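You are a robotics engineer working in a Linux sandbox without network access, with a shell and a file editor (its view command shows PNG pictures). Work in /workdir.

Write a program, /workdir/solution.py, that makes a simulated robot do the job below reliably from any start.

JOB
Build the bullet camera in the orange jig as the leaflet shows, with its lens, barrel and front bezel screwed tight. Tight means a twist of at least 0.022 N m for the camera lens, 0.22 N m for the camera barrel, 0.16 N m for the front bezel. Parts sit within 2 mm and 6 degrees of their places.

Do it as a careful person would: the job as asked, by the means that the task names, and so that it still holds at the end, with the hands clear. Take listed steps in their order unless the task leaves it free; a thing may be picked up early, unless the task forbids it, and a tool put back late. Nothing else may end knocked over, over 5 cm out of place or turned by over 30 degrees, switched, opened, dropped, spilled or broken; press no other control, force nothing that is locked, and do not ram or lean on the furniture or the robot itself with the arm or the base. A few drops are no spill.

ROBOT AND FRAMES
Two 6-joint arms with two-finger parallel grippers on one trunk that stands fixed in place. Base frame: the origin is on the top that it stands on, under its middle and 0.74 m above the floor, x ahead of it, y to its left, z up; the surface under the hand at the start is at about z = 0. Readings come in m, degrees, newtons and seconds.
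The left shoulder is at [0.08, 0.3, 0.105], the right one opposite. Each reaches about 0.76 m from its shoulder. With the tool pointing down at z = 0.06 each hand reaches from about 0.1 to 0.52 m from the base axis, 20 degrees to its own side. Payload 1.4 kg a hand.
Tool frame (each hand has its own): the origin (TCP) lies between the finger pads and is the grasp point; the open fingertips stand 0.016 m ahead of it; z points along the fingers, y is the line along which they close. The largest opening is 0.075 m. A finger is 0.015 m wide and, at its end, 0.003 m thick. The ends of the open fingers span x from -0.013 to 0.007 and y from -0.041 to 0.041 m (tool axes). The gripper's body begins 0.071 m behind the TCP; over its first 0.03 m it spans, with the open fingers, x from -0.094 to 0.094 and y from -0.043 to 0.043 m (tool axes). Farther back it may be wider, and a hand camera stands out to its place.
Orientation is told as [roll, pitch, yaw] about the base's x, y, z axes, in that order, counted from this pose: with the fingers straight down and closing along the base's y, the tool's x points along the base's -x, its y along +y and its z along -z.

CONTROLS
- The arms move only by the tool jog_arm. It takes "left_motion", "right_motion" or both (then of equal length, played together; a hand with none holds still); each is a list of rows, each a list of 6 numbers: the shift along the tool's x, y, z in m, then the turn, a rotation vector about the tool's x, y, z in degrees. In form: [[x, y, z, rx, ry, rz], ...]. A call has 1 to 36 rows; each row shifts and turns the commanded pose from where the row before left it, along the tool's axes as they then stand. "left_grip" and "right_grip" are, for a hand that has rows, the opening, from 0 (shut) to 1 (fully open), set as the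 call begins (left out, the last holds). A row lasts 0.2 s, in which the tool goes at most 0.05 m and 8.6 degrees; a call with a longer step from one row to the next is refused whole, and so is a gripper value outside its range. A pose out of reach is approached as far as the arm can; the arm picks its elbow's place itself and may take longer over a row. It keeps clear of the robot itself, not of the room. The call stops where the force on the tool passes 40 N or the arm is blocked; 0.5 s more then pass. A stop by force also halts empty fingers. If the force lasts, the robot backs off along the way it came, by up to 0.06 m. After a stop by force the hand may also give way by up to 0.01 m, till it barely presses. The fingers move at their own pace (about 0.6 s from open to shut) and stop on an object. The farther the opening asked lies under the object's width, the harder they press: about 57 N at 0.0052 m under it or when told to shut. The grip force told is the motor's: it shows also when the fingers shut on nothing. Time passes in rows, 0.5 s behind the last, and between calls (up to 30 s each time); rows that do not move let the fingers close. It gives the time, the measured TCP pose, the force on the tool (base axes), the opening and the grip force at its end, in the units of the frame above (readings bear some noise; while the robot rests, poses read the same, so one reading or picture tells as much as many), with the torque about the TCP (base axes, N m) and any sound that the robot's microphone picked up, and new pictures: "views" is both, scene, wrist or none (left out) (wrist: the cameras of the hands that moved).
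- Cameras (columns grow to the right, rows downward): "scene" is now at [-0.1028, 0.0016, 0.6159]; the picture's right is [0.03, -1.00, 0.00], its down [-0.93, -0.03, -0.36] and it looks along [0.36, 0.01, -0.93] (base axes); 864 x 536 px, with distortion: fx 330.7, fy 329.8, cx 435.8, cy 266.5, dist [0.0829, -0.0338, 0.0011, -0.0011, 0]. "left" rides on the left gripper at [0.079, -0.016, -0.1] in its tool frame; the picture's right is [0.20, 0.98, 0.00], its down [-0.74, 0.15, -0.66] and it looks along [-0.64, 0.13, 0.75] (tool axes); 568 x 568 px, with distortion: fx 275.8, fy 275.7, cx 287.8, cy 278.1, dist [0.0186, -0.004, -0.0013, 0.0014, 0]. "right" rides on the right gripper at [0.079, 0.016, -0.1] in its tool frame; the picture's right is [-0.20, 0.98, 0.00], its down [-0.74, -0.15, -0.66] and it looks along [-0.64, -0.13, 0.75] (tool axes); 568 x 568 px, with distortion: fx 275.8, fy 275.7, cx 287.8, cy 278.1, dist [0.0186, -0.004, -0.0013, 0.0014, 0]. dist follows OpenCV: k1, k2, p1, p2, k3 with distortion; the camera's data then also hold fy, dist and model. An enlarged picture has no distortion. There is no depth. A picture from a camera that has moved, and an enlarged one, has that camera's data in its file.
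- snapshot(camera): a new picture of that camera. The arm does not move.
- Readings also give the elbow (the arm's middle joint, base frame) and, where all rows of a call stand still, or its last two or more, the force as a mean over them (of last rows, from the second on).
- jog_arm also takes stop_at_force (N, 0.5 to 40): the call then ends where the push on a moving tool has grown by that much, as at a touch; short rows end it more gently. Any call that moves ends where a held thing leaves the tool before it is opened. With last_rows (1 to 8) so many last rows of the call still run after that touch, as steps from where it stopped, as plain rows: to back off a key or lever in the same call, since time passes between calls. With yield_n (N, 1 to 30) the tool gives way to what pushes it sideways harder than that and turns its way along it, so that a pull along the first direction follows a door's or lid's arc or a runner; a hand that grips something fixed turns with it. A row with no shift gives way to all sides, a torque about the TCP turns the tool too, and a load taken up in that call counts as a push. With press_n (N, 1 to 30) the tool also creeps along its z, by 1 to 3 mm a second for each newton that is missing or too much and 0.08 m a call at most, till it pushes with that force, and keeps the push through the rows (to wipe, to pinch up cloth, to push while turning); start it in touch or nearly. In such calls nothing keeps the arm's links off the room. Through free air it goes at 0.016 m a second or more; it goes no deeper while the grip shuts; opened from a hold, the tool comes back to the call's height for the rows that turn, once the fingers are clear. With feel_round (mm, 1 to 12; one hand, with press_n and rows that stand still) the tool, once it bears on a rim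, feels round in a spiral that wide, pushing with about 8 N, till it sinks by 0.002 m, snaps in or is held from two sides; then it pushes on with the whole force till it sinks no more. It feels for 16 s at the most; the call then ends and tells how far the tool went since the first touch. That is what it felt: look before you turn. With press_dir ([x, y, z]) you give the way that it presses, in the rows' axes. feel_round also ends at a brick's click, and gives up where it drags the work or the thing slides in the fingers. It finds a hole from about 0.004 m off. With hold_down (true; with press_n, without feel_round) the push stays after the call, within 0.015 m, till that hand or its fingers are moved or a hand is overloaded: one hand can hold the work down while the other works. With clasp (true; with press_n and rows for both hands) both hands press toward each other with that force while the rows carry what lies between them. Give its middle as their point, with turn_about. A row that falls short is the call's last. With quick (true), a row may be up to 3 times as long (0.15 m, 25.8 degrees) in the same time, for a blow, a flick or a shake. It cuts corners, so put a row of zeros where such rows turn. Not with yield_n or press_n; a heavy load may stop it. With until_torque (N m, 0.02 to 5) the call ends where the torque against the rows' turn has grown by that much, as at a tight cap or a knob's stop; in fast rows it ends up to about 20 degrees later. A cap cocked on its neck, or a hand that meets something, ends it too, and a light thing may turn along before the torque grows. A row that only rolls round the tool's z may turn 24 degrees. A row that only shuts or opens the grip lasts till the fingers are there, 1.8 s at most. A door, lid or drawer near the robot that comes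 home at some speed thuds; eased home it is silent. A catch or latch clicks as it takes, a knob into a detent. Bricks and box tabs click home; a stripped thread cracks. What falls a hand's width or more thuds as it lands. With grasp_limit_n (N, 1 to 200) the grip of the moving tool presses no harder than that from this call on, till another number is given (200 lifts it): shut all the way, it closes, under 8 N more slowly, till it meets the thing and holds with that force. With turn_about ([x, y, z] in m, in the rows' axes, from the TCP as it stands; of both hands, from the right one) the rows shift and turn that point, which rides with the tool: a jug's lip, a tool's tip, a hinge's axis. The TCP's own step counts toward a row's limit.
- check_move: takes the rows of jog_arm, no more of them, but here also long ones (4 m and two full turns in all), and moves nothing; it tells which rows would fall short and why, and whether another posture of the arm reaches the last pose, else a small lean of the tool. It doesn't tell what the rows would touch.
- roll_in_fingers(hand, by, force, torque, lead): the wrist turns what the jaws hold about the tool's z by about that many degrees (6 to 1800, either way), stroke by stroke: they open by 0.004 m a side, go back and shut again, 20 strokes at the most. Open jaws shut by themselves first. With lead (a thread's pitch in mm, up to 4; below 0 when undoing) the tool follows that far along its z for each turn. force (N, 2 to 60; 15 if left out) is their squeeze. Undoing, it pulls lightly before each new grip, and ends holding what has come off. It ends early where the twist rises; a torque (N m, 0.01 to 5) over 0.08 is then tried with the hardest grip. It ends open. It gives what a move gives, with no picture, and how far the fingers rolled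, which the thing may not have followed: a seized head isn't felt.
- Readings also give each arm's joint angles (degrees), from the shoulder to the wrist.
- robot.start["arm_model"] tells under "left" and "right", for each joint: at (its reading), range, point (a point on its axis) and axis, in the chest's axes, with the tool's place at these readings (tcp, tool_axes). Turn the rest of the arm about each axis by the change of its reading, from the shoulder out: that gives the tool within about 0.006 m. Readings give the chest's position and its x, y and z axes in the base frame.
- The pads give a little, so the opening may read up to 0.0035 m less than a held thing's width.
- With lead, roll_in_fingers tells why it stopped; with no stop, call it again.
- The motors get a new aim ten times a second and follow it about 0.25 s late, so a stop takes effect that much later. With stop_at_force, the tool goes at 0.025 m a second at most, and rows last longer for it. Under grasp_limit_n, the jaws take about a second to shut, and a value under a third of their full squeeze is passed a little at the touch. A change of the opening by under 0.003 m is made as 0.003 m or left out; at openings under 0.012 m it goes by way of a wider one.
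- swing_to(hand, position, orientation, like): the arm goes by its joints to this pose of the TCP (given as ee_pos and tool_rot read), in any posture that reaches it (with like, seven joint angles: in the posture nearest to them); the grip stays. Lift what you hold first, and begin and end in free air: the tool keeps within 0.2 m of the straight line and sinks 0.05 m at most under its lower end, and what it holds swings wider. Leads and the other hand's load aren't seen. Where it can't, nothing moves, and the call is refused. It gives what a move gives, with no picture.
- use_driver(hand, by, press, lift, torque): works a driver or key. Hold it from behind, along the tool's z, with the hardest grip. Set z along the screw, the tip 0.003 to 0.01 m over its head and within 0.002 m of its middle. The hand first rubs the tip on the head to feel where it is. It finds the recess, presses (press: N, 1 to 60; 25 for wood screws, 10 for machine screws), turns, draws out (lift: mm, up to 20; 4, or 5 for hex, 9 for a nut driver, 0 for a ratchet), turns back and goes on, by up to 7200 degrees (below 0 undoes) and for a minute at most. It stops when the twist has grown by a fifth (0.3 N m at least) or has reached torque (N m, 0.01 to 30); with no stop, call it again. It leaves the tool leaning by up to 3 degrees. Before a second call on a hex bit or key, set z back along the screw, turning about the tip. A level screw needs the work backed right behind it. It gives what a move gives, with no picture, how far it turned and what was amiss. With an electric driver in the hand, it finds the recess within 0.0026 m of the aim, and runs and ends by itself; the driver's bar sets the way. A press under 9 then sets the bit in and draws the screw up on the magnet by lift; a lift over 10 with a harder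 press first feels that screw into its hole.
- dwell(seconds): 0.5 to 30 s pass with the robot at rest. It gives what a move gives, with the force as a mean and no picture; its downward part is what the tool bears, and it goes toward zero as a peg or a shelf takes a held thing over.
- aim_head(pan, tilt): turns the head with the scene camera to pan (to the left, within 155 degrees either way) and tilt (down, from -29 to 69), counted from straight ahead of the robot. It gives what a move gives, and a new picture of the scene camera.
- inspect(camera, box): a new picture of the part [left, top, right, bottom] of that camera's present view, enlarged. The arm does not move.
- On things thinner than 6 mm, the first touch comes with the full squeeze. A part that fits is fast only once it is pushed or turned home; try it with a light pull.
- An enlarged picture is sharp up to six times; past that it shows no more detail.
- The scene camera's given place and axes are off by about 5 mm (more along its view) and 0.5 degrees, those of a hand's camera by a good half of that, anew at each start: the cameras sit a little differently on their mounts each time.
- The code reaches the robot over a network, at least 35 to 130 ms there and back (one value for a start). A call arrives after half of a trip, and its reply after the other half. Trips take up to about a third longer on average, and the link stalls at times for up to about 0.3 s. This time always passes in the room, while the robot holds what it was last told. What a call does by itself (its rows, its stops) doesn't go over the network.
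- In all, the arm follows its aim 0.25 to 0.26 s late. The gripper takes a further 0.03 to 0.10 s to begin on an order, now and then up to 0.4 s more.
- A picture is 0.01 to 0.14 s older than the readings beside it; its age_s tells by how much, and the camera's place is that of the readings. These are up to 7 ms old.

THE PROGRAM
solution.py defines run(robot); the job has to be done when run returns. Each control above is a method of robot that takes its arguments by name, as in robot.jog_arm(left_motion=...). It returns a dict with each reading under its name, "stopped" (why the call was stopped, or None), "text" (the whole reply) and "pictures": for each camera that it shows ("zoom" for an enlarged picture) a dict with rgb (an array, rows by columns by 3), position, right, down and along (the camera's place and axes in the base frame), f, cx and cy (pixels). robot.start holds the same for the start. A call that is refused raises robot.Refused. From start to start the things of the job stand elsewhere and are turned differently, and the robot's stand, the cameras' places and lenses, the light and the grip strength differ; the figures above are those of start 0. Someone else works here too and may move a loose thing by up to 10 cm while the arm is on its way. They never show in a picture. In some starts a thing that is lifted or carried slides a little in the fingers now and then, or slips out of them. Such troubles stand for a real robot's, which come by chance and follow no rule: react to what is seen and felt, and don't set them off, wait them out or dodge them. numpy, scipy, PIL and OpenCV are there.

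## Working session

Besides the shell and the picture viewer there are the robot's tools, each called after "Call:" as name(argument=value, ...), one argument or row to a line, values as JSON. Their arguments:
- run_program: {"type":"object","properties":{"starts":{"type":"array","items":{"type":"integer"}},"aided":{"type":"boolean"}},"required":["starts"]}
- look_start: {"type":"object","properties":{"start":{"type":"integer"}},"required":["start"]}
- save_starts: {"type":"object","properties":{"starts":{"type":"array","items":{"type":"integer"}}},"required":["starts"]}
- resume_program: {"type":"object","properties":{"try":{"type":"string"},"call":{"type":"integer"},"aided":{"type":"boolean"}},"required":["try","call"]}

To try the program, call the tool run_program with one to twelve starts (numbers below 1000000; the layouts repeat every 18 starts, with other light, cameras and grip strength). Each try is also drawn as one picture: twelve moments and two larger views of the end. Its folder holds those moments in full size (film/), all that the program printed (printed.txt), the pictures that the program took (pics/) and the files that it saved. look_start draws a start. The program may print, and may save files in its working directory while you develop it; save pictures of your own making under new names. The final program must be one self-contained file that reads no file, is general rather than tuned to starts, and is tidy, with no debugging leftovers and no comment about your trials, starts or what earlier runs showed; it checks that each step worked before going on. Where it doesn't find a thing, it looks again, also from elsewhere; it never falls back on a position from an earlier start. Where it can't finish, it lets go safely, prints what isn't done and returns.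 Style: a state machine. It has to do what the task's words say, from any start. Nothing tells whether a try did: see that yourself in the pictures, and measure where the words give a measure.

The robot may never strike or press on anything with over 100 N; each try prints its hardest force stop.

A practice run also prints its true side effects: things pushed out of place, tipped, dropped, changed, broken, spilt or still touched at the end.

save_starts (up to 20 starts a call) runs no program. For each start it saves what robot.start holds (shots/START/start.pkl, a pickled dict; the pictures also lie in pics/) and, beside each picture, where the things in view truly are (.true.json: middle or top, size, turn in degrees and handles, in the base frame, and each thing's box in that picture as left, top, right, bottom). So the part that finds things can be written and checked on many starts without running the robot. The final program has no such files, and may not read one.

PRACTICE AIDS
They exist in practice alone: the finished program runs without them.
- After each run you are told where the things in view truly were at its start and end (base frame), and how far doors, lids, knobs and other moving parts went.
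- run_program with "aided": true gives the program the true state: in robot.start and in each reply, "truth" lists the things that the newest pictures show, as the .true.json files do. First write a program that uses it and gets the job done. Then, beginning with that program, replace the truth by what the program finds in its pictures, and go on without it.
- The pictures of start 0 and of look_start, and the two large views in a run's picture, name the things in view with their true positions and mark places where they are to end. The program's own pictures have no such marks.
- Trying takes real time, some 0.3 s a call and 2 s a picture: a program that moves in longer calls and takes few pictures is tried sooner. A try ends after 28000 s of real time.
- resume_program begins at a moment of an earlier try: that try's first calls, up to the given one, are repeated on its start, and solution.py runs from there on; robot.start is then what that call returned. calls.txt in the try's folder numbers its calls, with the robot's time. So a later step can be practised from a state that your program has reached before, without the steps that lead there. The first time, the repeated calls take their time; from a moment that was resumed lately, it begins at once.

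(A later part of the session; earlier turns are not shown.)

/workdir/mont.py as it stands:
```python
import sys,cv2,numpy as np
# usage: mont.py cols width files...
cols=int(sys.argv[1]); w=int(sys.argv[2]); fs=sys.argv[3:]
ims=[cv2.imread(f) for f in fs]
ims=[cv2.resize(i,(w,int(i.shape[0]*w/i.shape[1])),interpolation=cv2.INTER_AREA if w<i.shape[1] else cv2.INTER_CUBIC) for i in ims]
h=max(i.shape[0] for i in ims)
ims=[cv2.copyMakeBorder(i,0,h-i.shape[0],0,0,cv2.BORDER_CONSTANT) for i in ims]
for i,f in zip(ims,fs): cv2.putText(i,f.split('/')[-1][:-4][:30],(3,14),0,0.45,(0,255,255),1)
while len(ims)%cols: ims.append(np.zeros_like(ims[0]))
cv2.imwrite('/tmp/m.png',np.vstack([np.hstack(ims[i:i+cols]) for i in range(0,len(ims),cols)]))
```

Call:
run_program(
  starts=[90,102,103,94,96,110,111,113,115,116],
)

```text
start 90: the program ran to its end; ended at 1864 s after 1043 calls; force stops 0; side effects: cam bezel is still touched; picture: runs/060_start90/film.png
truly, at the start (base frame, m): tail cap middle [0.056, -0.112, 0.039], turned -115.0 degrees; sealing ring middle [0.245, 0.192, 0.018], turned -73.0 degrees; power board middle [0.19, 0.084, 0.021], turned -73.0 degrees; sensor board middle [0.108, 0.179, 0.012], turned -83.0 degrees; diode ring middle [0.27, 0.108, 0.019], turned -73.0 degrees; lens hood middle [0.152, -0.049, 0.009], turned 90.0 degrees; brass spacer middle [0.139, -0.129, 0.006], turned 50.0 degrees; nylon spacer middle [0.434, -0.064, 0.007], turned 65.0 degrees; brass spacer middle [0.164, -0.238, 0.006], turned 5.0 degrees; nylon spacer middle [0.302, -0.019, 0.007], turned 174.0 degrees; camera lens middle [0.299, -0.363, 0.008], turned -97.0 degrees; camera barrel middle [0.378, -0.411, 0.033], turned 67.0 degrees;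 front bezel middle [0.376, -0.181, 0.007], turned 25.0 degrees; blue relay middle [0.348, 0.39, 0.018], turned -82.0 degrees; output plug middle [0.26, 0.292, 0.019], turned -90.0 degrees; output plug middle [0.26, 0.334, 0.019], turned -90.0 degrees
truly, at the end (base frame, m): tail cap middle [0.228, -0.12, 0.049], turned -92.0 degrees; sealing ring middle [0.228, -0.12, 0.035], turned -80.0 degrees; camera barrel middle [0.228, -0.12, 0.069], turned 140.0 degrees; front bezel middle [0.228, -0.12, 0.106], turned -110.0 degrees; peg board middle [0.24, -0.295, 0.008], turned -97.0 degrees; power unit chassis middle [0.263, 0.6, 0.011], turned -90.0 degrees; ribbed parts board middle [0.217, 0.138, 0.008], turned -73.0 degrees; pink fuse middle [0.196, 0.418, 0.017], turned -90.0 degrees; output plug middle [0.26, 0.418, 0.019], turned -90.0 degrees; red fuse middle [0.196, 0.376, 0.017], turned -90.0 degrees; leaflet middle [0.566, -0.132, 0.133], turned -90.0 degrees; output plug middle [0.26, 0.376, 0.019], turned -90.0 degrees; fuse stand middle [0.228, 0.355, 0.008], turned -90.0 degrees; purple fuse middle [0.196, 0.334, 0.017], turned -90.0 degrees; output plug middle [0.26, 0.334, 0.019], turned -90.0 degrees; blue relay middle [0.348, 0.39, 0.018], turned -82.0 degrees
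Setback: the sealing ring does not sit in its place.
Setback: the sealing ring lies otherwise than it seemed to.
Setback: the sensor board lies otherwise than it seemed to.
The sensor board was set aside.
The camera lens was set aside.
Setback: the right arm was stopped: practice drop.
Setback: the fingers did not get round the nylon spacer.
EXC TimeoutError('dev cap')

start 102: the program ran to its end; ended at 1616 s after 1172 calls; force stops 0; side effects: none; picture: runs/060_start102/film.png
truly, at the start (base frame, m): tail cap middle [0.371, -0.224, 0.039], turned -65.0 degrees; sealing ring middle [0.398, 0.278, 0.018], turned -109.0 degrees; power board middle [0.29, 0.221, 0.021], turned -109.0 degrees; sensor board middle [0.427, 0.073, 0.021], turned 75.0 degrees; diode ring middle [0.369, 0.194, 0.019], turned -109.0 degrees; lens hood middle [0.402, -0.012, 0.009], turned -19.0 degrees; brass spacer middle [0.452, -0.202, 0.006], turned 0.0 degrees; nylon spacer middle [0.479, 0.087, 0.007], turned -33.0 degrees; brass spacer middle [0.105, 0.032, 0.006], turned 148.0 degrees; nylon spacer middle [0.37, -0.05, 0.007], turned 24.0 degrees; camera lens middle [0.243, -0.187, 0.024], turned 94.0 degrees; camera barrel middle [0.433, -0.109, 0.033], turned -156.0 degrees; front bezel middle [0.412, 0.09, 0.007], turned 108.0 degrees; ribbed parts board middle [0.344, 0.25, 0.008], turned -109.0 degrees; output plug middle [0.31, 0.442, 0.019], turned -90.0 degrees; peg board middle [0.263, -0.135, 0.008], turned -86.0 degrees
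truly, at the end (base frame, m): tail cap middle [0.278, 0.03, 0.049], turned -92.0 degrees; sealing ring middle [0.278, 0.031, 0.035], turned 130.0 degrees; power board middle [0.278, 0.03, 0.054], turned -92.0 degrees; sensor board middle [0.278, 0.03, 0.069], turned 87.0 degrees; diode ring middle [0.278, 0.03, 0.081], turned -92.0 degrees; lens hood middle [0.278, 0.03, 0.092], turned 157.0 degrees; nylon spacer middle [0.277, 0.013, 0.071], turned -5.0 degrees; camera lens middle [0.278, 0.03, 0.085], turned 153.0 degrees; camera barrel middle [0.278, 0.03, 0.069], turned -133.0 degrees; front bezel middle [0.412, 0.09, 0.007], turned 108.0 degrees; peg board middle [0.263, -0.135, 0.008], turned -86.0 degrees; pink fuse middle [0.246, 0.568, 0.017], turned -90.0 degrees; red fuse middle [0.246, 0.526, 0.017], turned -90.0 degrees; ribbed parts board middle [0.344, 0.25, 0.008], turned -109.0 degrees; purple fuse middle [0.246, 0.484, 0.017], turned -90.0 degrees; output plug middle [0.31, 0.568, 0.019], turned -90.0 degrees
Setback: the brass spacer was not found.
Setback: the brass spacer was not found.
Setback: the brass spacer lies otherwise than it seemed to.
Setback: the left arm was stopped: practice drop.
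EXC TimeoutError('dev cap')

start 103: the program ran to its end; ended at 1689 s after 978 calls; force stops 0; side effects: cam bezel is still touched; picture: runs/060_start103/film.png
truly, at the start (base frame, m): tail cap middle [0.172, 0.071, 0.039], turned 177.0 degrees; sealing ring middle [0.41, 0.233, 0.018], turned -91.0 degrees; power board middle [0.324, 0.147, 0.021], turned -91.0 degrees; sensor board middle [0.393, 0.059, 0.007], turned 98.0 degrees; diode ring middle [0.408, 0.145, 0.019], turned -91.0 degrees; lens hood middle [0.342, -0.01, 0.009], turned -118.0 degrees; brass spacer middle [0.55, -0.307, 0.006], turned -164.0 degrees; nylon spacer middle [0.4, -0.167, 0.007], turned 18.0 degrees; brass spacer middle [0.366, -0.142, 0.006], turned -79.0 degrees; nylon spacer middle [0.338, 0.065, 0.007], turned 17.0 degrees; camera lens middle [0.187, -0.189, 0.011], turned -170.0 degrees; camera barrel middle [0.415, -0.309, 0.033], turned 107.0 degrees; front bezel middle [0.318, -0.211, 0.007], turned -70.0 degrees; ribbed parts board middle [0.367, 0.19, 0.008], turned -91.0 degrees; output plug middle [0.31, 0.392, 0.019], turned -90.0 degrees; output plug middle [0.31, 0.434, 0.019], turned -90.0 degrees
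truly, at the end (base frame, m): tail cap middle [0.278, -0.02, 0.049], turned 88.0 degrees; sealing ring middle [0.278, -0.02, 0.035], turned 145.0 degrees; power board middle [0.278, -0.02, 0.054], turned -92.0 degrees; sensor board middle [0.278, -0.02, 0.069], turned 88.0 degrees; diode ring middle [0.277, -0.021, 0.081], turned -92.0 degrees; camera barrel middle [0.278, -0.02, 0.069], turned 156.0 degrees; front bezel middle [0.278, -0.02, 0.102], turned 52.0 degrees; peg board middle [0.177, -0.103, 0.008], turned -75.0 degrees; pink fuse middle [0.246, 0.518, 0.017], turned -90.0 degrees; power unit chassis middle [0.313, 0.7, 0.011], turned -90.0 degrees; ribbed parts board middle [0.367, 0.19, 0.008], turned -91.0 degrees; red fuse middle [0.246, 0.476, 0.017], turned -90.0 degrees; output plug middle [0.31, 0.518, 0.019], turned -90.0 degrees; purple fuse middle [0.246, 0.434, 0.017], turned -90.0 degrees; output plug middle [0.31, 0.476, 0.019], turned -90.0 degrees; fuse stand middle [0.278, 0.455, 0.008], turned -90.0 degrees
Setback: the left arm was stopped: practice drop.
The camera lens was set aside.
Setback: the right arm was stopped: practice drop.
The nylon spacer was set aside.
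Setback: the right arm was stopped: practice drop.
Setback: the lens hood is not seen where it was.
EXC TimeoutError('dev cap')

start 94: the program ran to its end; ended at 1601 s after 938 calls; force stops 0; side effects: none; picture: runs/060_start94/film.png
truly, at the start (base frame, m): tail cap middle [0.278, -0.142, 0.039], turned -178.0 degrees; sealing ring middle [0.383, 0.222, 0.018], turned -67.0 degrees; power board middle [0.341, 0.108, 0.021], turned -67.0 degrees; sensor board middle [0.337, -0.025, 0.01], turned -176.0 degrees; diode ring middle [0.418, 0.141, 0.019], turned -67.0 degrees; lens hood middle [0.486, -0.35, 0.009], turned 103.0 degrees; brass spacer middle [0.443, -0.117, 0.006], turned 48.0 degrees; nylon spacer middle [0.158, -0.147, 0.007], turned 65.0 degrees; nylon spacer middle [0.168, 0.001, 0.007], turned 65.0 degrees; camera lens middle [0.228, -0.298, 0.023], turned 180.0 degrees; camera barrel middle [0.426, -0.267, 0.033], turned 51.0 degrees; front bezel middle [0.375, -0.145, 0.007], turned 154.0 degrees; output plug middle [0.31, 0.342, 0.019], turned -90.0 degrees; output plug middle [0.31, 0.384, 0.019], turned -90.0 degrees; blue relay middle [0.398, 0.44, 0.018], turned -82.0 degrees; ribbed parts board middle [0.362, 0.165, 0.008], turned -67.0 degrees
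truly, at the end (base frame, m): tail cap middle [0.278, -0.07, 0.049], turned 88.0 degrees; sealing ring middle [0.278, -0.07, 0.035], turned -48.0 degrees; power board middle [0.279, -0.07, 0.054], turned -92.0 degrees; diode ring middle [0.278, -0.07, 0.081], turned -91.0 degrees; camera barrel middle [0.278, -0.07, 0.069], turned 132.0 degrees; front bezel middle [0.278, -0.07, 0.102], turned -143.0 degrees; power unit chassis middle [0.313, 0.65, 0.011], turned -90.0 degrees; pink fuse middle [0.246, 0.468, 0.017], turned -90.0 degrees; red fuse middle [0.246, 0.426, 0.017], turned -90.0 degrees; output plug middle [0.31, 0.468, 0.019], turned -90.0 degrees; output plug middle [0.31, 0.426, 0.019], turned -90.0 degrees; purple fuse middle [0.246, 0.384, 0.017], turned -90.0 degrees; fuse stand middle [0.278, 0.405, 0.008], turned -90.0 degrees; output plug middle [0.31, 0.384, 0.019], turned -90.0 degrees; orange fuse middle [0.246, 0.342, 0.017], turned -90.0 degrees; blue relay middle [0.398, 0.44, 0.018], turned -82.0 degrees
Setback: the right arm was stopped: practice drop.
Setback: the left arm was stopped: practice drop.
Setback: the diode ring lies otherwise than it seemed to.
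Setback: the right arm was stopped: practice drop.
The camera is built.

start 96: the program ran to its end; ended at 1544 s after 942 calls; force stops 0; side effects: none; picture: runs/060_start96/film.png
truly, at the start (base frame, m): tail cap middle [0.471, -0.034, 0.039], turned 76.0 degrees; sealing ring middle [0.427, 0.312, 0.018], turned -114.0 degrees; power board middle [0.315, 0.265, 0.021], turned -114.0 degrees; sensor board middle [0.296, -0.003, 0.007], turned -30.0 degrees; diode ring middle [0.392, 0.232, 0.019], turned -114.0 degrees; lens hood middle [0.154, -0.175, 0.009], turned 32.0 degrees; brass spacer middle [0.205, -0.011, 0.006], turned -123.0 degrees; nylon spacer middle [0.194, -0.128, 0.007], turned 147.0 degrees; brass spacer middle [0.349, -0.054, 0.006], turned 23.0 degrees; nylon spacer middle [0.42, -0.09, 0.007], turned 93.0 degrees; camera lens middle [0.299, -0.125, 0.023], turned 13.0 degrees; camera barrel middle [0.388, -0.199, 0.033], turned 140.0 degrees; front bezel middle [0.371, 0.024, 0.007], turned 134.0 degrees; ribbed parts board middle [0.371, 0.289, 0.008], turned -114.0 degrees; peg board middle [0.278, -0.11, 0.008], turned -90.0 degrees; leaflet middle [0.626, 0.134, 0.133], turned -88.0 degrees
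truly, at the end (base frame, m): tail cap middle [0.278, 0.08, 0.049], turned 88.0 degrees; sealing ring middle [0.278, 0.08, 0.035], turned -56.0 degrees; power board middle [0.278, 0.08, 0.054], turned -92.0 degrees; diode ring middle [0.278, 0.08, 0.081], turned 87.0 degrees; camera barrel middle [0.278, 0.08, 0.069], turned 170.0 degrees; front bezel middle [0.278, 0.08, 0.102], turned 98.0 degrees; pink fuse middle [0.246, 0.618, 0.017], turned -90.0 degrees; red fuse middle [0.246, 0.576, 0.017], turned -90.0 degrees; purple fuse middle [0.246, 0.534, 0.017], turned -90.0 degrees; fuse stand middle [0.278, 0.555, 0.008], turned -90.0 degrees; output plug middle [0.31, 0.618, 0.019], turned -90.0 degrees; orange fuse middle [0.246, 0.492, 0.017], turned -90.0 degrees; output plug middle [0.31, 0.576, 0.019], turned -90.0 degrees; output plug middle [0.31, 0.534, 0.019], turned -90.0 degrees; output plug middle [0.31, 0.492, 0.019], turned -90.0 degrees; power unit chassis middle [0.313, 0.8, 0.011], turned -90.0 degrees
Setback: the left arm was stopped: practice drop.
Setback: the left arm was stopped: stopped in row 3 (left hand): the held thing left the tool; the commanded p
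Setback: the nylon spacer lies otherwise than it seemed to.
The camera is built.

start 110: the program ran to its end; ended at 897 s after 703 calls; force stops 0; side effects: none; picture: runs/060_start110/film.png
truly, at the start (base frame, m): tail cap middle [0.417, -0.119, 0.039], turned 138.0 degrees; sealing ring middle [0.314, 0.253, 0.018], turned -105.0 degrees; power board middle [0.21, 0.19, 0.021], turned -105.0 degrees; sensor board middle [0.296, 0.049, 0.025], turned -22.0 degrees; diode ring middle [0.291, 0.168, 0.019], turned -105.0 degrees; lens hood middle [0.215, -0.324, 0.009], turned 140.0 degrees; brass spacer middle [0.459, 0.001, 0.006], turned 59.0 degrees; nylon spacer middle [0.455, -0.265, 0.007], turned 15.0 degrees; brass spacer middle [0.134, -0.118, 0.006], turned -22.0 degrees; nylon spacer middle [0.482, 0.056, 0.007], turned -96.0 degrees; camera lens middle [0.123, -0.184, 0.015], turned -74.0 degrees; camera barrel middle [0.381, -0.234, 0.033], turned 88.0 degrees; front bezel middle [0.385, -0.002, 0.007], turned 19.0 degrees; ribbed parts board middle [0.262, 0.221, 0.008], turned -105.0 degrees; output plug middle [0.31, 0.442, 0.019], turned -90.0 degrees; peg board middle [0.278, -0.16, 0.008], turned -90.0 degrees
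truly, at the end (base frame, m): tail cap middle [0.278, 0.03, 0.049], turned -89.0 degrees; sealing ring middle [0.278, 0.03, 0.035], turned -174.0 degrees; power board middle [0.278, 0.029, 0.054], turned -89.0 degrees; sensor board middle [0.278, 0.029, 0.069], turned -90.0 degrees; diode ring middle [0.291, 0.168, 0.019], turned -105.0 degrees; lens hood middle [0.215, -0.324, 0.009], turned 140.0 degrees; nylon spacer middle [0.482, 0.056, 0.007], turned -96.0 degrees; camera lens middle [0.141, -0.246, 0.009], turned -164.0 degrees; camera barrel middle [0.381, -0.234, 0.033], turned 88.0 degrees; front bezel middle [0.385, -0.002, 0.007], turned 19.0 degrees; pink fuse middle [0.246, 0.568, 0.017], turned -90.0 degrees; red fuse middle [0.246, 0.526, 0.017], turned -90.0 degrees; purple fuse middle [0.246, 0.484, 0.017], turned -90.0 degrees; output plug middle [0.31, 0.568, 0.019], turned -90.0 degrees; fuse stand middle [0.278, 0.505, 0.008], turned -90.0 degrees; output plug middle [0.31, 0.526, 0.019], turned -90.0 degrees
The sensor board was set aside.
Setback: the left arm was stopped: practice drop.
Setback: the camera lens is not seen where it was.
Setback: there is no way to take the camera lens.
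Setback: there is no way to take the camera lens.
Setback: there is no way to take the camera lens.
Setback: there is no way to take the camera lens.
Setback: there is no way to take the camera lens.
Setback: there is no way to take the camera lens.
Setback: there is no way to take the camera lens.
Setback: there is no way to take the camera lens.
Setback: there is no way to take the camera lens.
Setback: the camera lens is not seen where it was.
Setback: there is no way to take the camera lens.
Setback: there is no way to take the camera lens.
Setback: there is no way to take the camera lens.
Setback: there is no way to take the camera lens.
Setback: there is no way to take the camera lens.
Setback: there is no way to take the camera lens.
Setback: there is no way to take the camera lens.
Setback: there is no way to take the camera lens.
Not done: camera lens, nylon spacer, nylon spacer, diode ring, lens hood, camera barrel, front bezel.

start 111: the program ran to its end; ended at 1510 s after 879 calls; force stops 0; side effects: none; picture: runs/060_start111/film.png
truly, at the start (base frame, m): tail cap middle [0.425, -0.207, 0.039], turned 121.0 degrees; sealing ring middle [0.293, 0.2, 0.018], turned -99.0 degrees; power board middle [0.197, 0.125, 0.021], turned -99.0 degrees; sensor board middle [0.494, 0.03, 0.014], turned 21.0 degrees; diode ring middle [0.28, 0.113, 0.019], turned -99.0 degrees; lens hood middle [0.139, -0.177, 0.009], turned 97.0 degrees; brass spacer middle [0.448, -0.427, 0.006], turned 121.0 degrees; nylon spacer middle [0.374, -0.469, 0.007], turned -83.0 degrees; brass spacer middle [0.485, -0.111, 0.006], turned -40.0 degrees; nylon spacer middle [0.261, -0.151, 0.007], turned 5.0 degrees; camera lens middle [0.24, -0.3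, 0.024], turned 91.0 degrees; camera barrel middle [0.383, -0.334, 0.033], turned 124.0 degrees; front bezel middle [0.443, 0.036, 0.007], turned 145.0 degrees; output plug middle [0.31, 0.342, 0.019], turned -90.0 degrees; output plug middle [0.31, 0.384, 0.019], turned -90.0 degrees; blue relay middle [0.398, 0.44, 0.018], turned -82.0 degrees
truly, at the end (base frame, m): tail cap middle [0.278, -0.07, 0.049], turned 88.0 degrees; sealing ring middle [0.278, -0.071, 0.035], turned -76.0 degrees; sensor board middle [0.278, -0.07, 0.069], turned 87.0 degrees; camera barrel middle [0.278, -0.07, 0.069], turned 176.0 degrees; front bezel middle [0.278, -0.07, 0.102], turned 64.0 degrees; power unit chassis middle [0.313, 0.65, 0.011], turned -90.0 degrees; pink fuse middle [0.246, 0.468, 0.017], turned -90.0 degrees; red fuse middle [0.246, 0.426, 0.017], turned -90.0 degrees; output plug middle [0.31, 0.468, 0.019], turned -90.0 degrees; output plug middle [0.31, 0.426, 0.019], turned -90.0 degrees; purple fuse middle [0.246, 0.384, 0.017], turned -90.0 degrees; fuse stand middle [0.278, 0.405, 0.008], turned -90.0 degrees; output plug middle [0.31, 0.384, 0.019], turned -90.0 degrees; orange fuse middle [0.246, 0.342, 0.017], turned -90.0 degrees; blue relay middle [0.398, 0.44, 0.018], turned -82.0 degrees; output plug middle [0.31, 0.342, 0.019], turned -90.0 degrees
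Setback: the sealing ring does not sit in its place.
Setback: the brass spacer is not seen where it was.
Setback: the brass spacer is not seen where it was.
Setback: there is no way to take the brass spacer.
The camera is built.

start 113: the program ran to its end; ended at 1510 s after 880 calls; force stops 0; side effects: none; picture: runs/060_start113/film.png
truly, at the start (base frame, m): tail cap middle [0.452, 0.269, 0.039], turned 138.0 degrees; sealing ring middle [0.353, 0.365, 0.018], turned -94.0 degrees; power board middle [0.263, 0.283, 0.021], turned -94.0 degrees; sensor board middle [0.315, 0.038, 0.017], turned -145.0 degrees; diode ring middle [0.347, 0.277, 0.019], turned -94.0 degrees; lens hood middle [0.299, -0.056, 0.009], turned -169.0 degrees; brass spacer middle [0.195, 0.011, 0.006], turned -17.0 degrees; nylon spacer middle [0.221, -0.211, 0.007], turned 17.0 degrees; brass spacer middle [0.182, 0.111, 0.006], turned -8.0 degrees; nylon spacer middle [0.397, -0.013, 0.007], turned -51.0 degrees; camera lens middle [0.151, -0.154, 0.024], turned 111.0 degrees; camera barrel middle [0.402, -0.138, 0.033], turned 109.0 degrees; front bezel middle [0.429, 0.08, 0.007], turned -99.0 degrees; ribbed parts board middle [0.308, 0.324, 0.008], turned -94.0 degrees; leaflet middle [0.628, 0.11, 0.133], turned -89.0 degrees; purple fuse middle [0.246, 0.534, 0.017], turned -90.0 degrees
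truly, at the end (base frame, m): tail cap middle [0.278, 0.08, 0.049], turned 88.0 degrees; sealing ring middle [0.278, 0.08, 0.035], turned 140.0 degrees; diode ring middle [0.278, 0.079, 0.081], turned 87.0 degrees; camera barrel middle [0.278, 0.08, 0.069], turned 136.0 degrees; front bezel middle [0.278, 0.08, 0.102], turned -157.0 degrees; pink fuse middle [0.246, 0.618, 0.017], turned -90.0 degrees; red fuse middle [0.246, 0.576, 0.017], turned -90.0 degrees; purple fuse middle [0.246, 0.534, 0.017], turned -90.0 degrees; output plug middle [0.31, 0.618, 0.019], turned -90.0 degrees; fuse stand middle [0.278, 0.555, 0.008], turned -90.0 degrees; output plug middle [0.31, 0.576, 0.019], turned -90.0 degrees; orange fuse middle [0.246, 0.492, 0.017], turned -90.0 degrees; output plug middle [0.31, 0.534, 0.019], turned -90.0 degrees; output plug middle [0.31, 0.492, 0.019], turned -90.0 degrees; power unit chassis middle [0.313, 0.8, 0.011], turned -90.0 degrees; blue relay middle [0.398, 0.59, 0.018], turned -82.0 degrees
Setback: the tail cap lies otherwise than it seemed to.
Setback: the right arm was stopped: practice drop.
Setback: the left arm was stopped: practice drop.
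The camera is built.

start 115: the program ran to its end; ended at 1524 s after 834 calls; force stops 0; side effects: none; picture: runs/060_start115/film.png
truly, at the start (base frame, m): tail cap middle [0.114, -0.035, 0.039], turned 127.0 degrees; sealing ring middle [0.34, 0.288, 0.018], turned -97.0 degrees; power board middle [0.245, 0.212, 0.021], turned -97.0 degrees; sensor board middle [0.141, 0.239, 0.007], turned 101.0 degrees; diode ring middle [0.328, 0.201, 0.019], turned -97.0 degrees; lens hood middle [0.184, 0.123, 0.009], turned -154.0 degrees; brass spacer middle [0.102, -0.178, 0.006], turned 74.0 degrees; nylon spacer middle [0.284, -0.298, 0.007], turned -70.0 degrees; brass spacer middle [0.157, -0.099, 0.006], turned -29.0 degrees; nylon spacer middle [0.226, 0.028, 0.017], turned 65.0 degrees; camera lens middle [0.165, -0.211, 0.008], turned -92.0 degrees; camera barrel middle [0.334, -0.229, 0.033], turned 95.0 degrees; front bezel middle [0.391, 0.048, 0.007], turned -101.0 degrees; ribbed parts board middle [0.292, 0.25, 0.008], turned -97.0 degrees; peg board middle [0.232, -0.161, 0.008], turned -94.0 degrees; white stock carton middle [0.618, 0.41, 0.04], turned -95.0 degrees
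truly, at the end (base frame, m): tail cap middle [0.228, 0.03, 0.049], turned 88.0 degrees; sealing ring middle [0.228, 0.03, 0.035], turned 127.0 degrees; diode ring middle [0.228, 0.03, 0.081], turned -92.0 degrees; camera barrel middle [0.228, 0.03, 0.069], turned 121.0 degrees; front bezel middle [0.228, 0.03, 0.102], turned -100.0 degrees; red fuse middle [0.196, 0.526, 0.017], turned -90.0 degrees; output plug middle [0.26, 0.568, 0.019], turned -90.0 degrees; purple fuse middle [0.196, 0.484, 0.017], turned -90.0 degrees; power unit chassis middle [0.263, 0.75, 0.011], turned -90.0 degrees; output plug middle [0.26, 0.526, 0.019], turned -90.0 degrees; fuse stand middle [0.228, 0.505, 0.008], turned -90.0 degrees; output plug middle [0.26, 0.484, 0.019], turned -90.0 degrees; orange fuse middle [0.196, 0.442, 0.017], turned -90.0 degrees; output plug middle [0.26, 0.442, 0.019], turned -90.0 degrees; blue relay middle [0.348, 0.54, 0.018], turned -82.0 degrees
The nylon spacer was set aside.
The camera lens was set aside.
The camera is built.

start 116: the program ran to its end; ended at 1318 s after 756 calls; force stops 0; side effects: none; picture: runs/060_start116/film.png
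truly, at the start (base frame, m): tail cap middle [0.155, -0.05, 0.039], turned -86.0 degrees; sealing ring middle [0.295, 0.184, 0.018], turned -67.0 degrees; power board middle [0.251, 0.07, 0.021], turned -67.0 degrees; sensor board middle [0.303, -0.046, 0.01], turned -20.0 degrees; diode ring middle [0.328, 0.103, 0.019], turned -67.0 degrees; lens hood middle [0.397, -0.175, 0.009], turned -158.0 degrees; brass spacer middle [0.465, -0.363, 0.006], turned -113.0 degrees; nylon spacer middle [0.138, -0.217, 0.007], turned -152.0 degrees; brass spacer middle [0.446, -0.115, 0.006], turned 70.0 degrees; nylon spacer middle [0.17, -0.123, 0.007], turned 72.0 degrees; camera lens middle [0.292, -0.368, 0.023], turned -173.0 degrees; camera barrel middle [0.298, -0.447, 0.033], turned 83.0 degrees; front bezel middle [0.408, -0.042, 0.007], turned -48.0 degrees; output plug middle [0.31, 0.292, 0.019], turned -90.0 degrees; blue relay middle [0.398, 0.39, 0.018], turned -82.0 degrees; output plug middle [0.31, 0.334, 0.019], turned -90.0 degrees
truly, at the end (base frame, m): tail cap middle [0.278, -0.12, 0.049], turned -92.0 degrees; sealing ring middle [0.278, -0.12, 0.035], turned -74.0 degrees; diode ring middle [0.278, -0.12, 0.081], turned 88.0 degrees; camera barrel middle [0.278, -0.12, 0.069], turned 150.0 degrees; front bezel middle [0.278, -0.12, 0.102], turned -14.0 degrees; power unit chassis middle [0.313, 0.6, 0.011], turned -90.0 degrees; pink fuse middle [0.246, 0.418, 0.017], turned -90.0 degrees; output plug middle [0.31, 0.418, 0.019], turned -90.0 degrees; red fuse middle [0.246, 0.376, 0.017], turned -90.0 degrees; output plug middle [0.31, 0.376, 0.019], turned -90.0 degrees; fuse stand middle [0.278, 0.355, 0.008], turned -90.0 degrees; purple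 fuse middle [0.246, 0.334, 0.017], turned -90.0 degrees; output plug middle [0.31, 0.334, 0.019], turned -90.0 degrees; blue relay middle [0.398, 0.39, 0.018], turned -82.0 degrees; orange fuse middle [0.246, 0.292, 0.017], turned -90.0 degrees; peg board middle [0.278, -0.31, 0.008], turned -90.0 degrees
The camera is built.
```

```bash
cd /workdir; cat sm.sh lg.sh v.sh; grep -n "DROP\|SAY\|plan \|== " runs/060_start110/log.txt | sed -n '40,110p' | cut -c1-190
```

```text
#!/bin/bash
# sm.sh run: anomalies in each log
for d in $(ls -dv /workdir/runs/$1*); do echo "## $(basename $d) $(grep '==' $d/log.txt | tail -1 | cut -c1-50)"; grep "Setback\|CHECK\|set aside\|EXC\|Not done\|stopped in.*\(left the\|force\|block\)\|reach,\|sound\|thud" $d/log.txt | sed "s/  */ /g; s/F \[.*\] w/w/; s/\['stop.*//" | cut -c1-${2:-150} | head -${3:-12}; done
#!/bin/bash
# lg.sh [run] [width]: log of the last (or given) run; plain jogs are left out unless ALL=1
d=/workdir/runs/$1; [ -n "$1" -a -d "$d" ] || d=$(ls -d /workdir/runs/$1* | tail -1); cat $d/log.txt | sed "s/'grasp_limit_n'/lim/; s/'left_grip'/g/; s/'right_grip'/g/; s/  */ /g; s/\[ /[/g; s/ \]/]/g; s/\['stop.*//" | awk -v all=$ALL '/^\[[0-9]*\] jog [lr] [0-9]* F/ && !/stop|reach/ && !all {p=$0; next} /^\[[0-9]*\] z / && p {sub(/.* F /,"F ",p); sub(/ t .*/,"",p); $0=$0" "p} {print; p=""}' | cut -c1-${2:-200}
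#!/bin/bash
# v.sh run width n1 n2 ... : montage of fit pictures
d=/workdir/runs/$1; [ -n "$1" -a -d "$d" ] || d=$(ls -d /workdir/runs/$1* | tail -1); w=$2; shift; shift; rm -f /tmp/m.png; fs=""
for n in "$@"; do fs="$fs $(ls $d/fit/$(printf %03d $n)_*)"; done
python3 /workdir/mont.py $((1800/w < $# ? 1800/w : $#)) $w $fs
218:[181] == grasp 1 sealing ring l 581s  
233:[192] == lift 1 sealing ring l 596s  
236:[194] == carry 1 sealing ring l 601s  
242:[200] == insert 1 sealing ring l 633s  
258:[209] == let_go 1 sealing ring l 654s  
260:[210] == check 1 sealing ring l 656s  
266:[213] == seated 1 sealing ring l 664s [ 0.3  0.1 -0. ] t0.2 y133.8 
267:[213] SAY The sealing ring is in place.
268:[213] == choose 2 sealing ring l 664s  
269:[213] == approach 2 power board r 664s  
270:[213] plan power board 3.6 4.1s ('left', '', 'lean 0', '[-36.  -7. 133.  52.   1.  -9.]', '[-48.  24.  89.  65.   1. -36.]')
275:[220] == grasp 2 power board l 696s  
288:[229] == lift 2 power board l 706s  
291:[231] == carry 2 power board l 717s  
297:[237] == insert 2 power board l 741s  
319:[252] == let_go 2 power board l 772s  
321:[253] == check 2 power board l 773s  
327:[256] == seated 2 power board l 782s [ 0.3  0.4 -0.1] t0.5 y-0.1 
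328:[256] SAY The power board is in place.
329:[256] == choose 3 power board l 782s  
330:[256] == approach 3 brass spacer r 782s  
331:[256] plan brass spacer 4.7 6.1s ('left', '', 'lean 0', '[-42.  53.  51.  73.   1.  96.]', '[-54.  20.  91.  67.   1.  32.]')
336:[263] == grasp 3 brass spacer l 804s  
350:[273] == lift 3 brass spacer l 816s  
353:[275] == carry 3 brass spacer l 821s  
360:[281] == insert 3 brass spacer l 843s  
385:[296] == let_go 3 brass spacer l 872s  
387:[297] == check 3 brass spacer l 873s  
395:[300] == seated 3 brass spacer l 881s [ 0.4  0.1 -0. ] t0.2 y141.3 
396:[300] SAY The brass spacer is in place.
397:[300] == choose 4 brass spacer l 881s  
398:[300] == approach 4 brass spacer r 881s  
399:[300] plan brass spacer 3.6 10.9s ('left', '', 'lean 0', '[-79.  46.  64.  68.   0. -21.]', '[-57.  27.  82.  69.   1.  29.]')
405:[307] == grasp 4 brass spacer l 911s  
420:[318] == lift 4 brass spacer l 923s  
423:[320] == carry 4 brass spacer l 928s  
431:[326] == insert 4 brass spacer l 956s  
457:[342] == let_go 4 brass spacer l 989s  
459:[343] == check 4 brass spacer l 991s  
467:[346] == seated 4 brass spacer l 999s [ 0.4  0.4 -0.2] t0.3 y61.8 
468:[346] SAY The brass spacer is in place.
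469:[346] == choose 5 brass spacer l 999s  
470:[346] == approach 5 sensor board r 999s  
471:[346] plan sensor board 1.5 9.3s ('left', '', 'lean 0', '[-68.  13. 113.  51.   1. -26.]', '[-56.  23.  85.  70.   1.  30.]')
477:[353] == grasp 5 sensor board l 1040s  
490:[362] == lift 5 sensor board l 1050s  
493:[364] == carry 5 sensor board l 1059s  
501:[370] == insert 5 sensor board l 1093s  
525:[384] == let_go 5 sensor board l 1120s  
527:[385] == check 5 sensor board l 1121s  
535:[388] == seated 5 sensor board l 1128s [ 0.4 -0.1 -0.3] t0.2 y179.9 
536:[388] SAY The sensor board is in place.
537:[388] == choose 6 sensor board l 1128s  
538:[388] == approach 6 camera lens r 1128s  
539:[388] plan camera lens 1.8 1.7s ('right', '', 'lean 7', '[ 57. -28. 146.  56.   0.  24.]', '[ 57.  30.  69.  73.  -5. -17.]')
547:[398] SAY Setback: the camera lens is not seen where it was.
548:[398] == recover 6 camera lens r 1151s  
551:[400] == choose 6 camera lens r 1154s  
552:[400] == search 6 camera lens r 1154s  
565:[418] == choose 6 camera lens r 1193s  
566:[418] == approach 6 camera lens r 1193s  
567:[418] plan camera lens inf 1.8s None
568:[418] plan camera lens inf 3.1s None
571:[421] SAY Setback: there is no way to take the camera lens.
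572:[421] == recover 6 camera lens r 1205s  
575:[423] == choose 6 camera lens r 1209s  
576:[423] == approach 6 camera lens r 1209s  
577:[423] plan camera lens inf 0.8s None
578:[423] plan camera lens inf 3.3s None
581:[426] SAY Setback: there is no way to take the camera lens.
582:[426] == recover 6 camera lens r 1220s  
```

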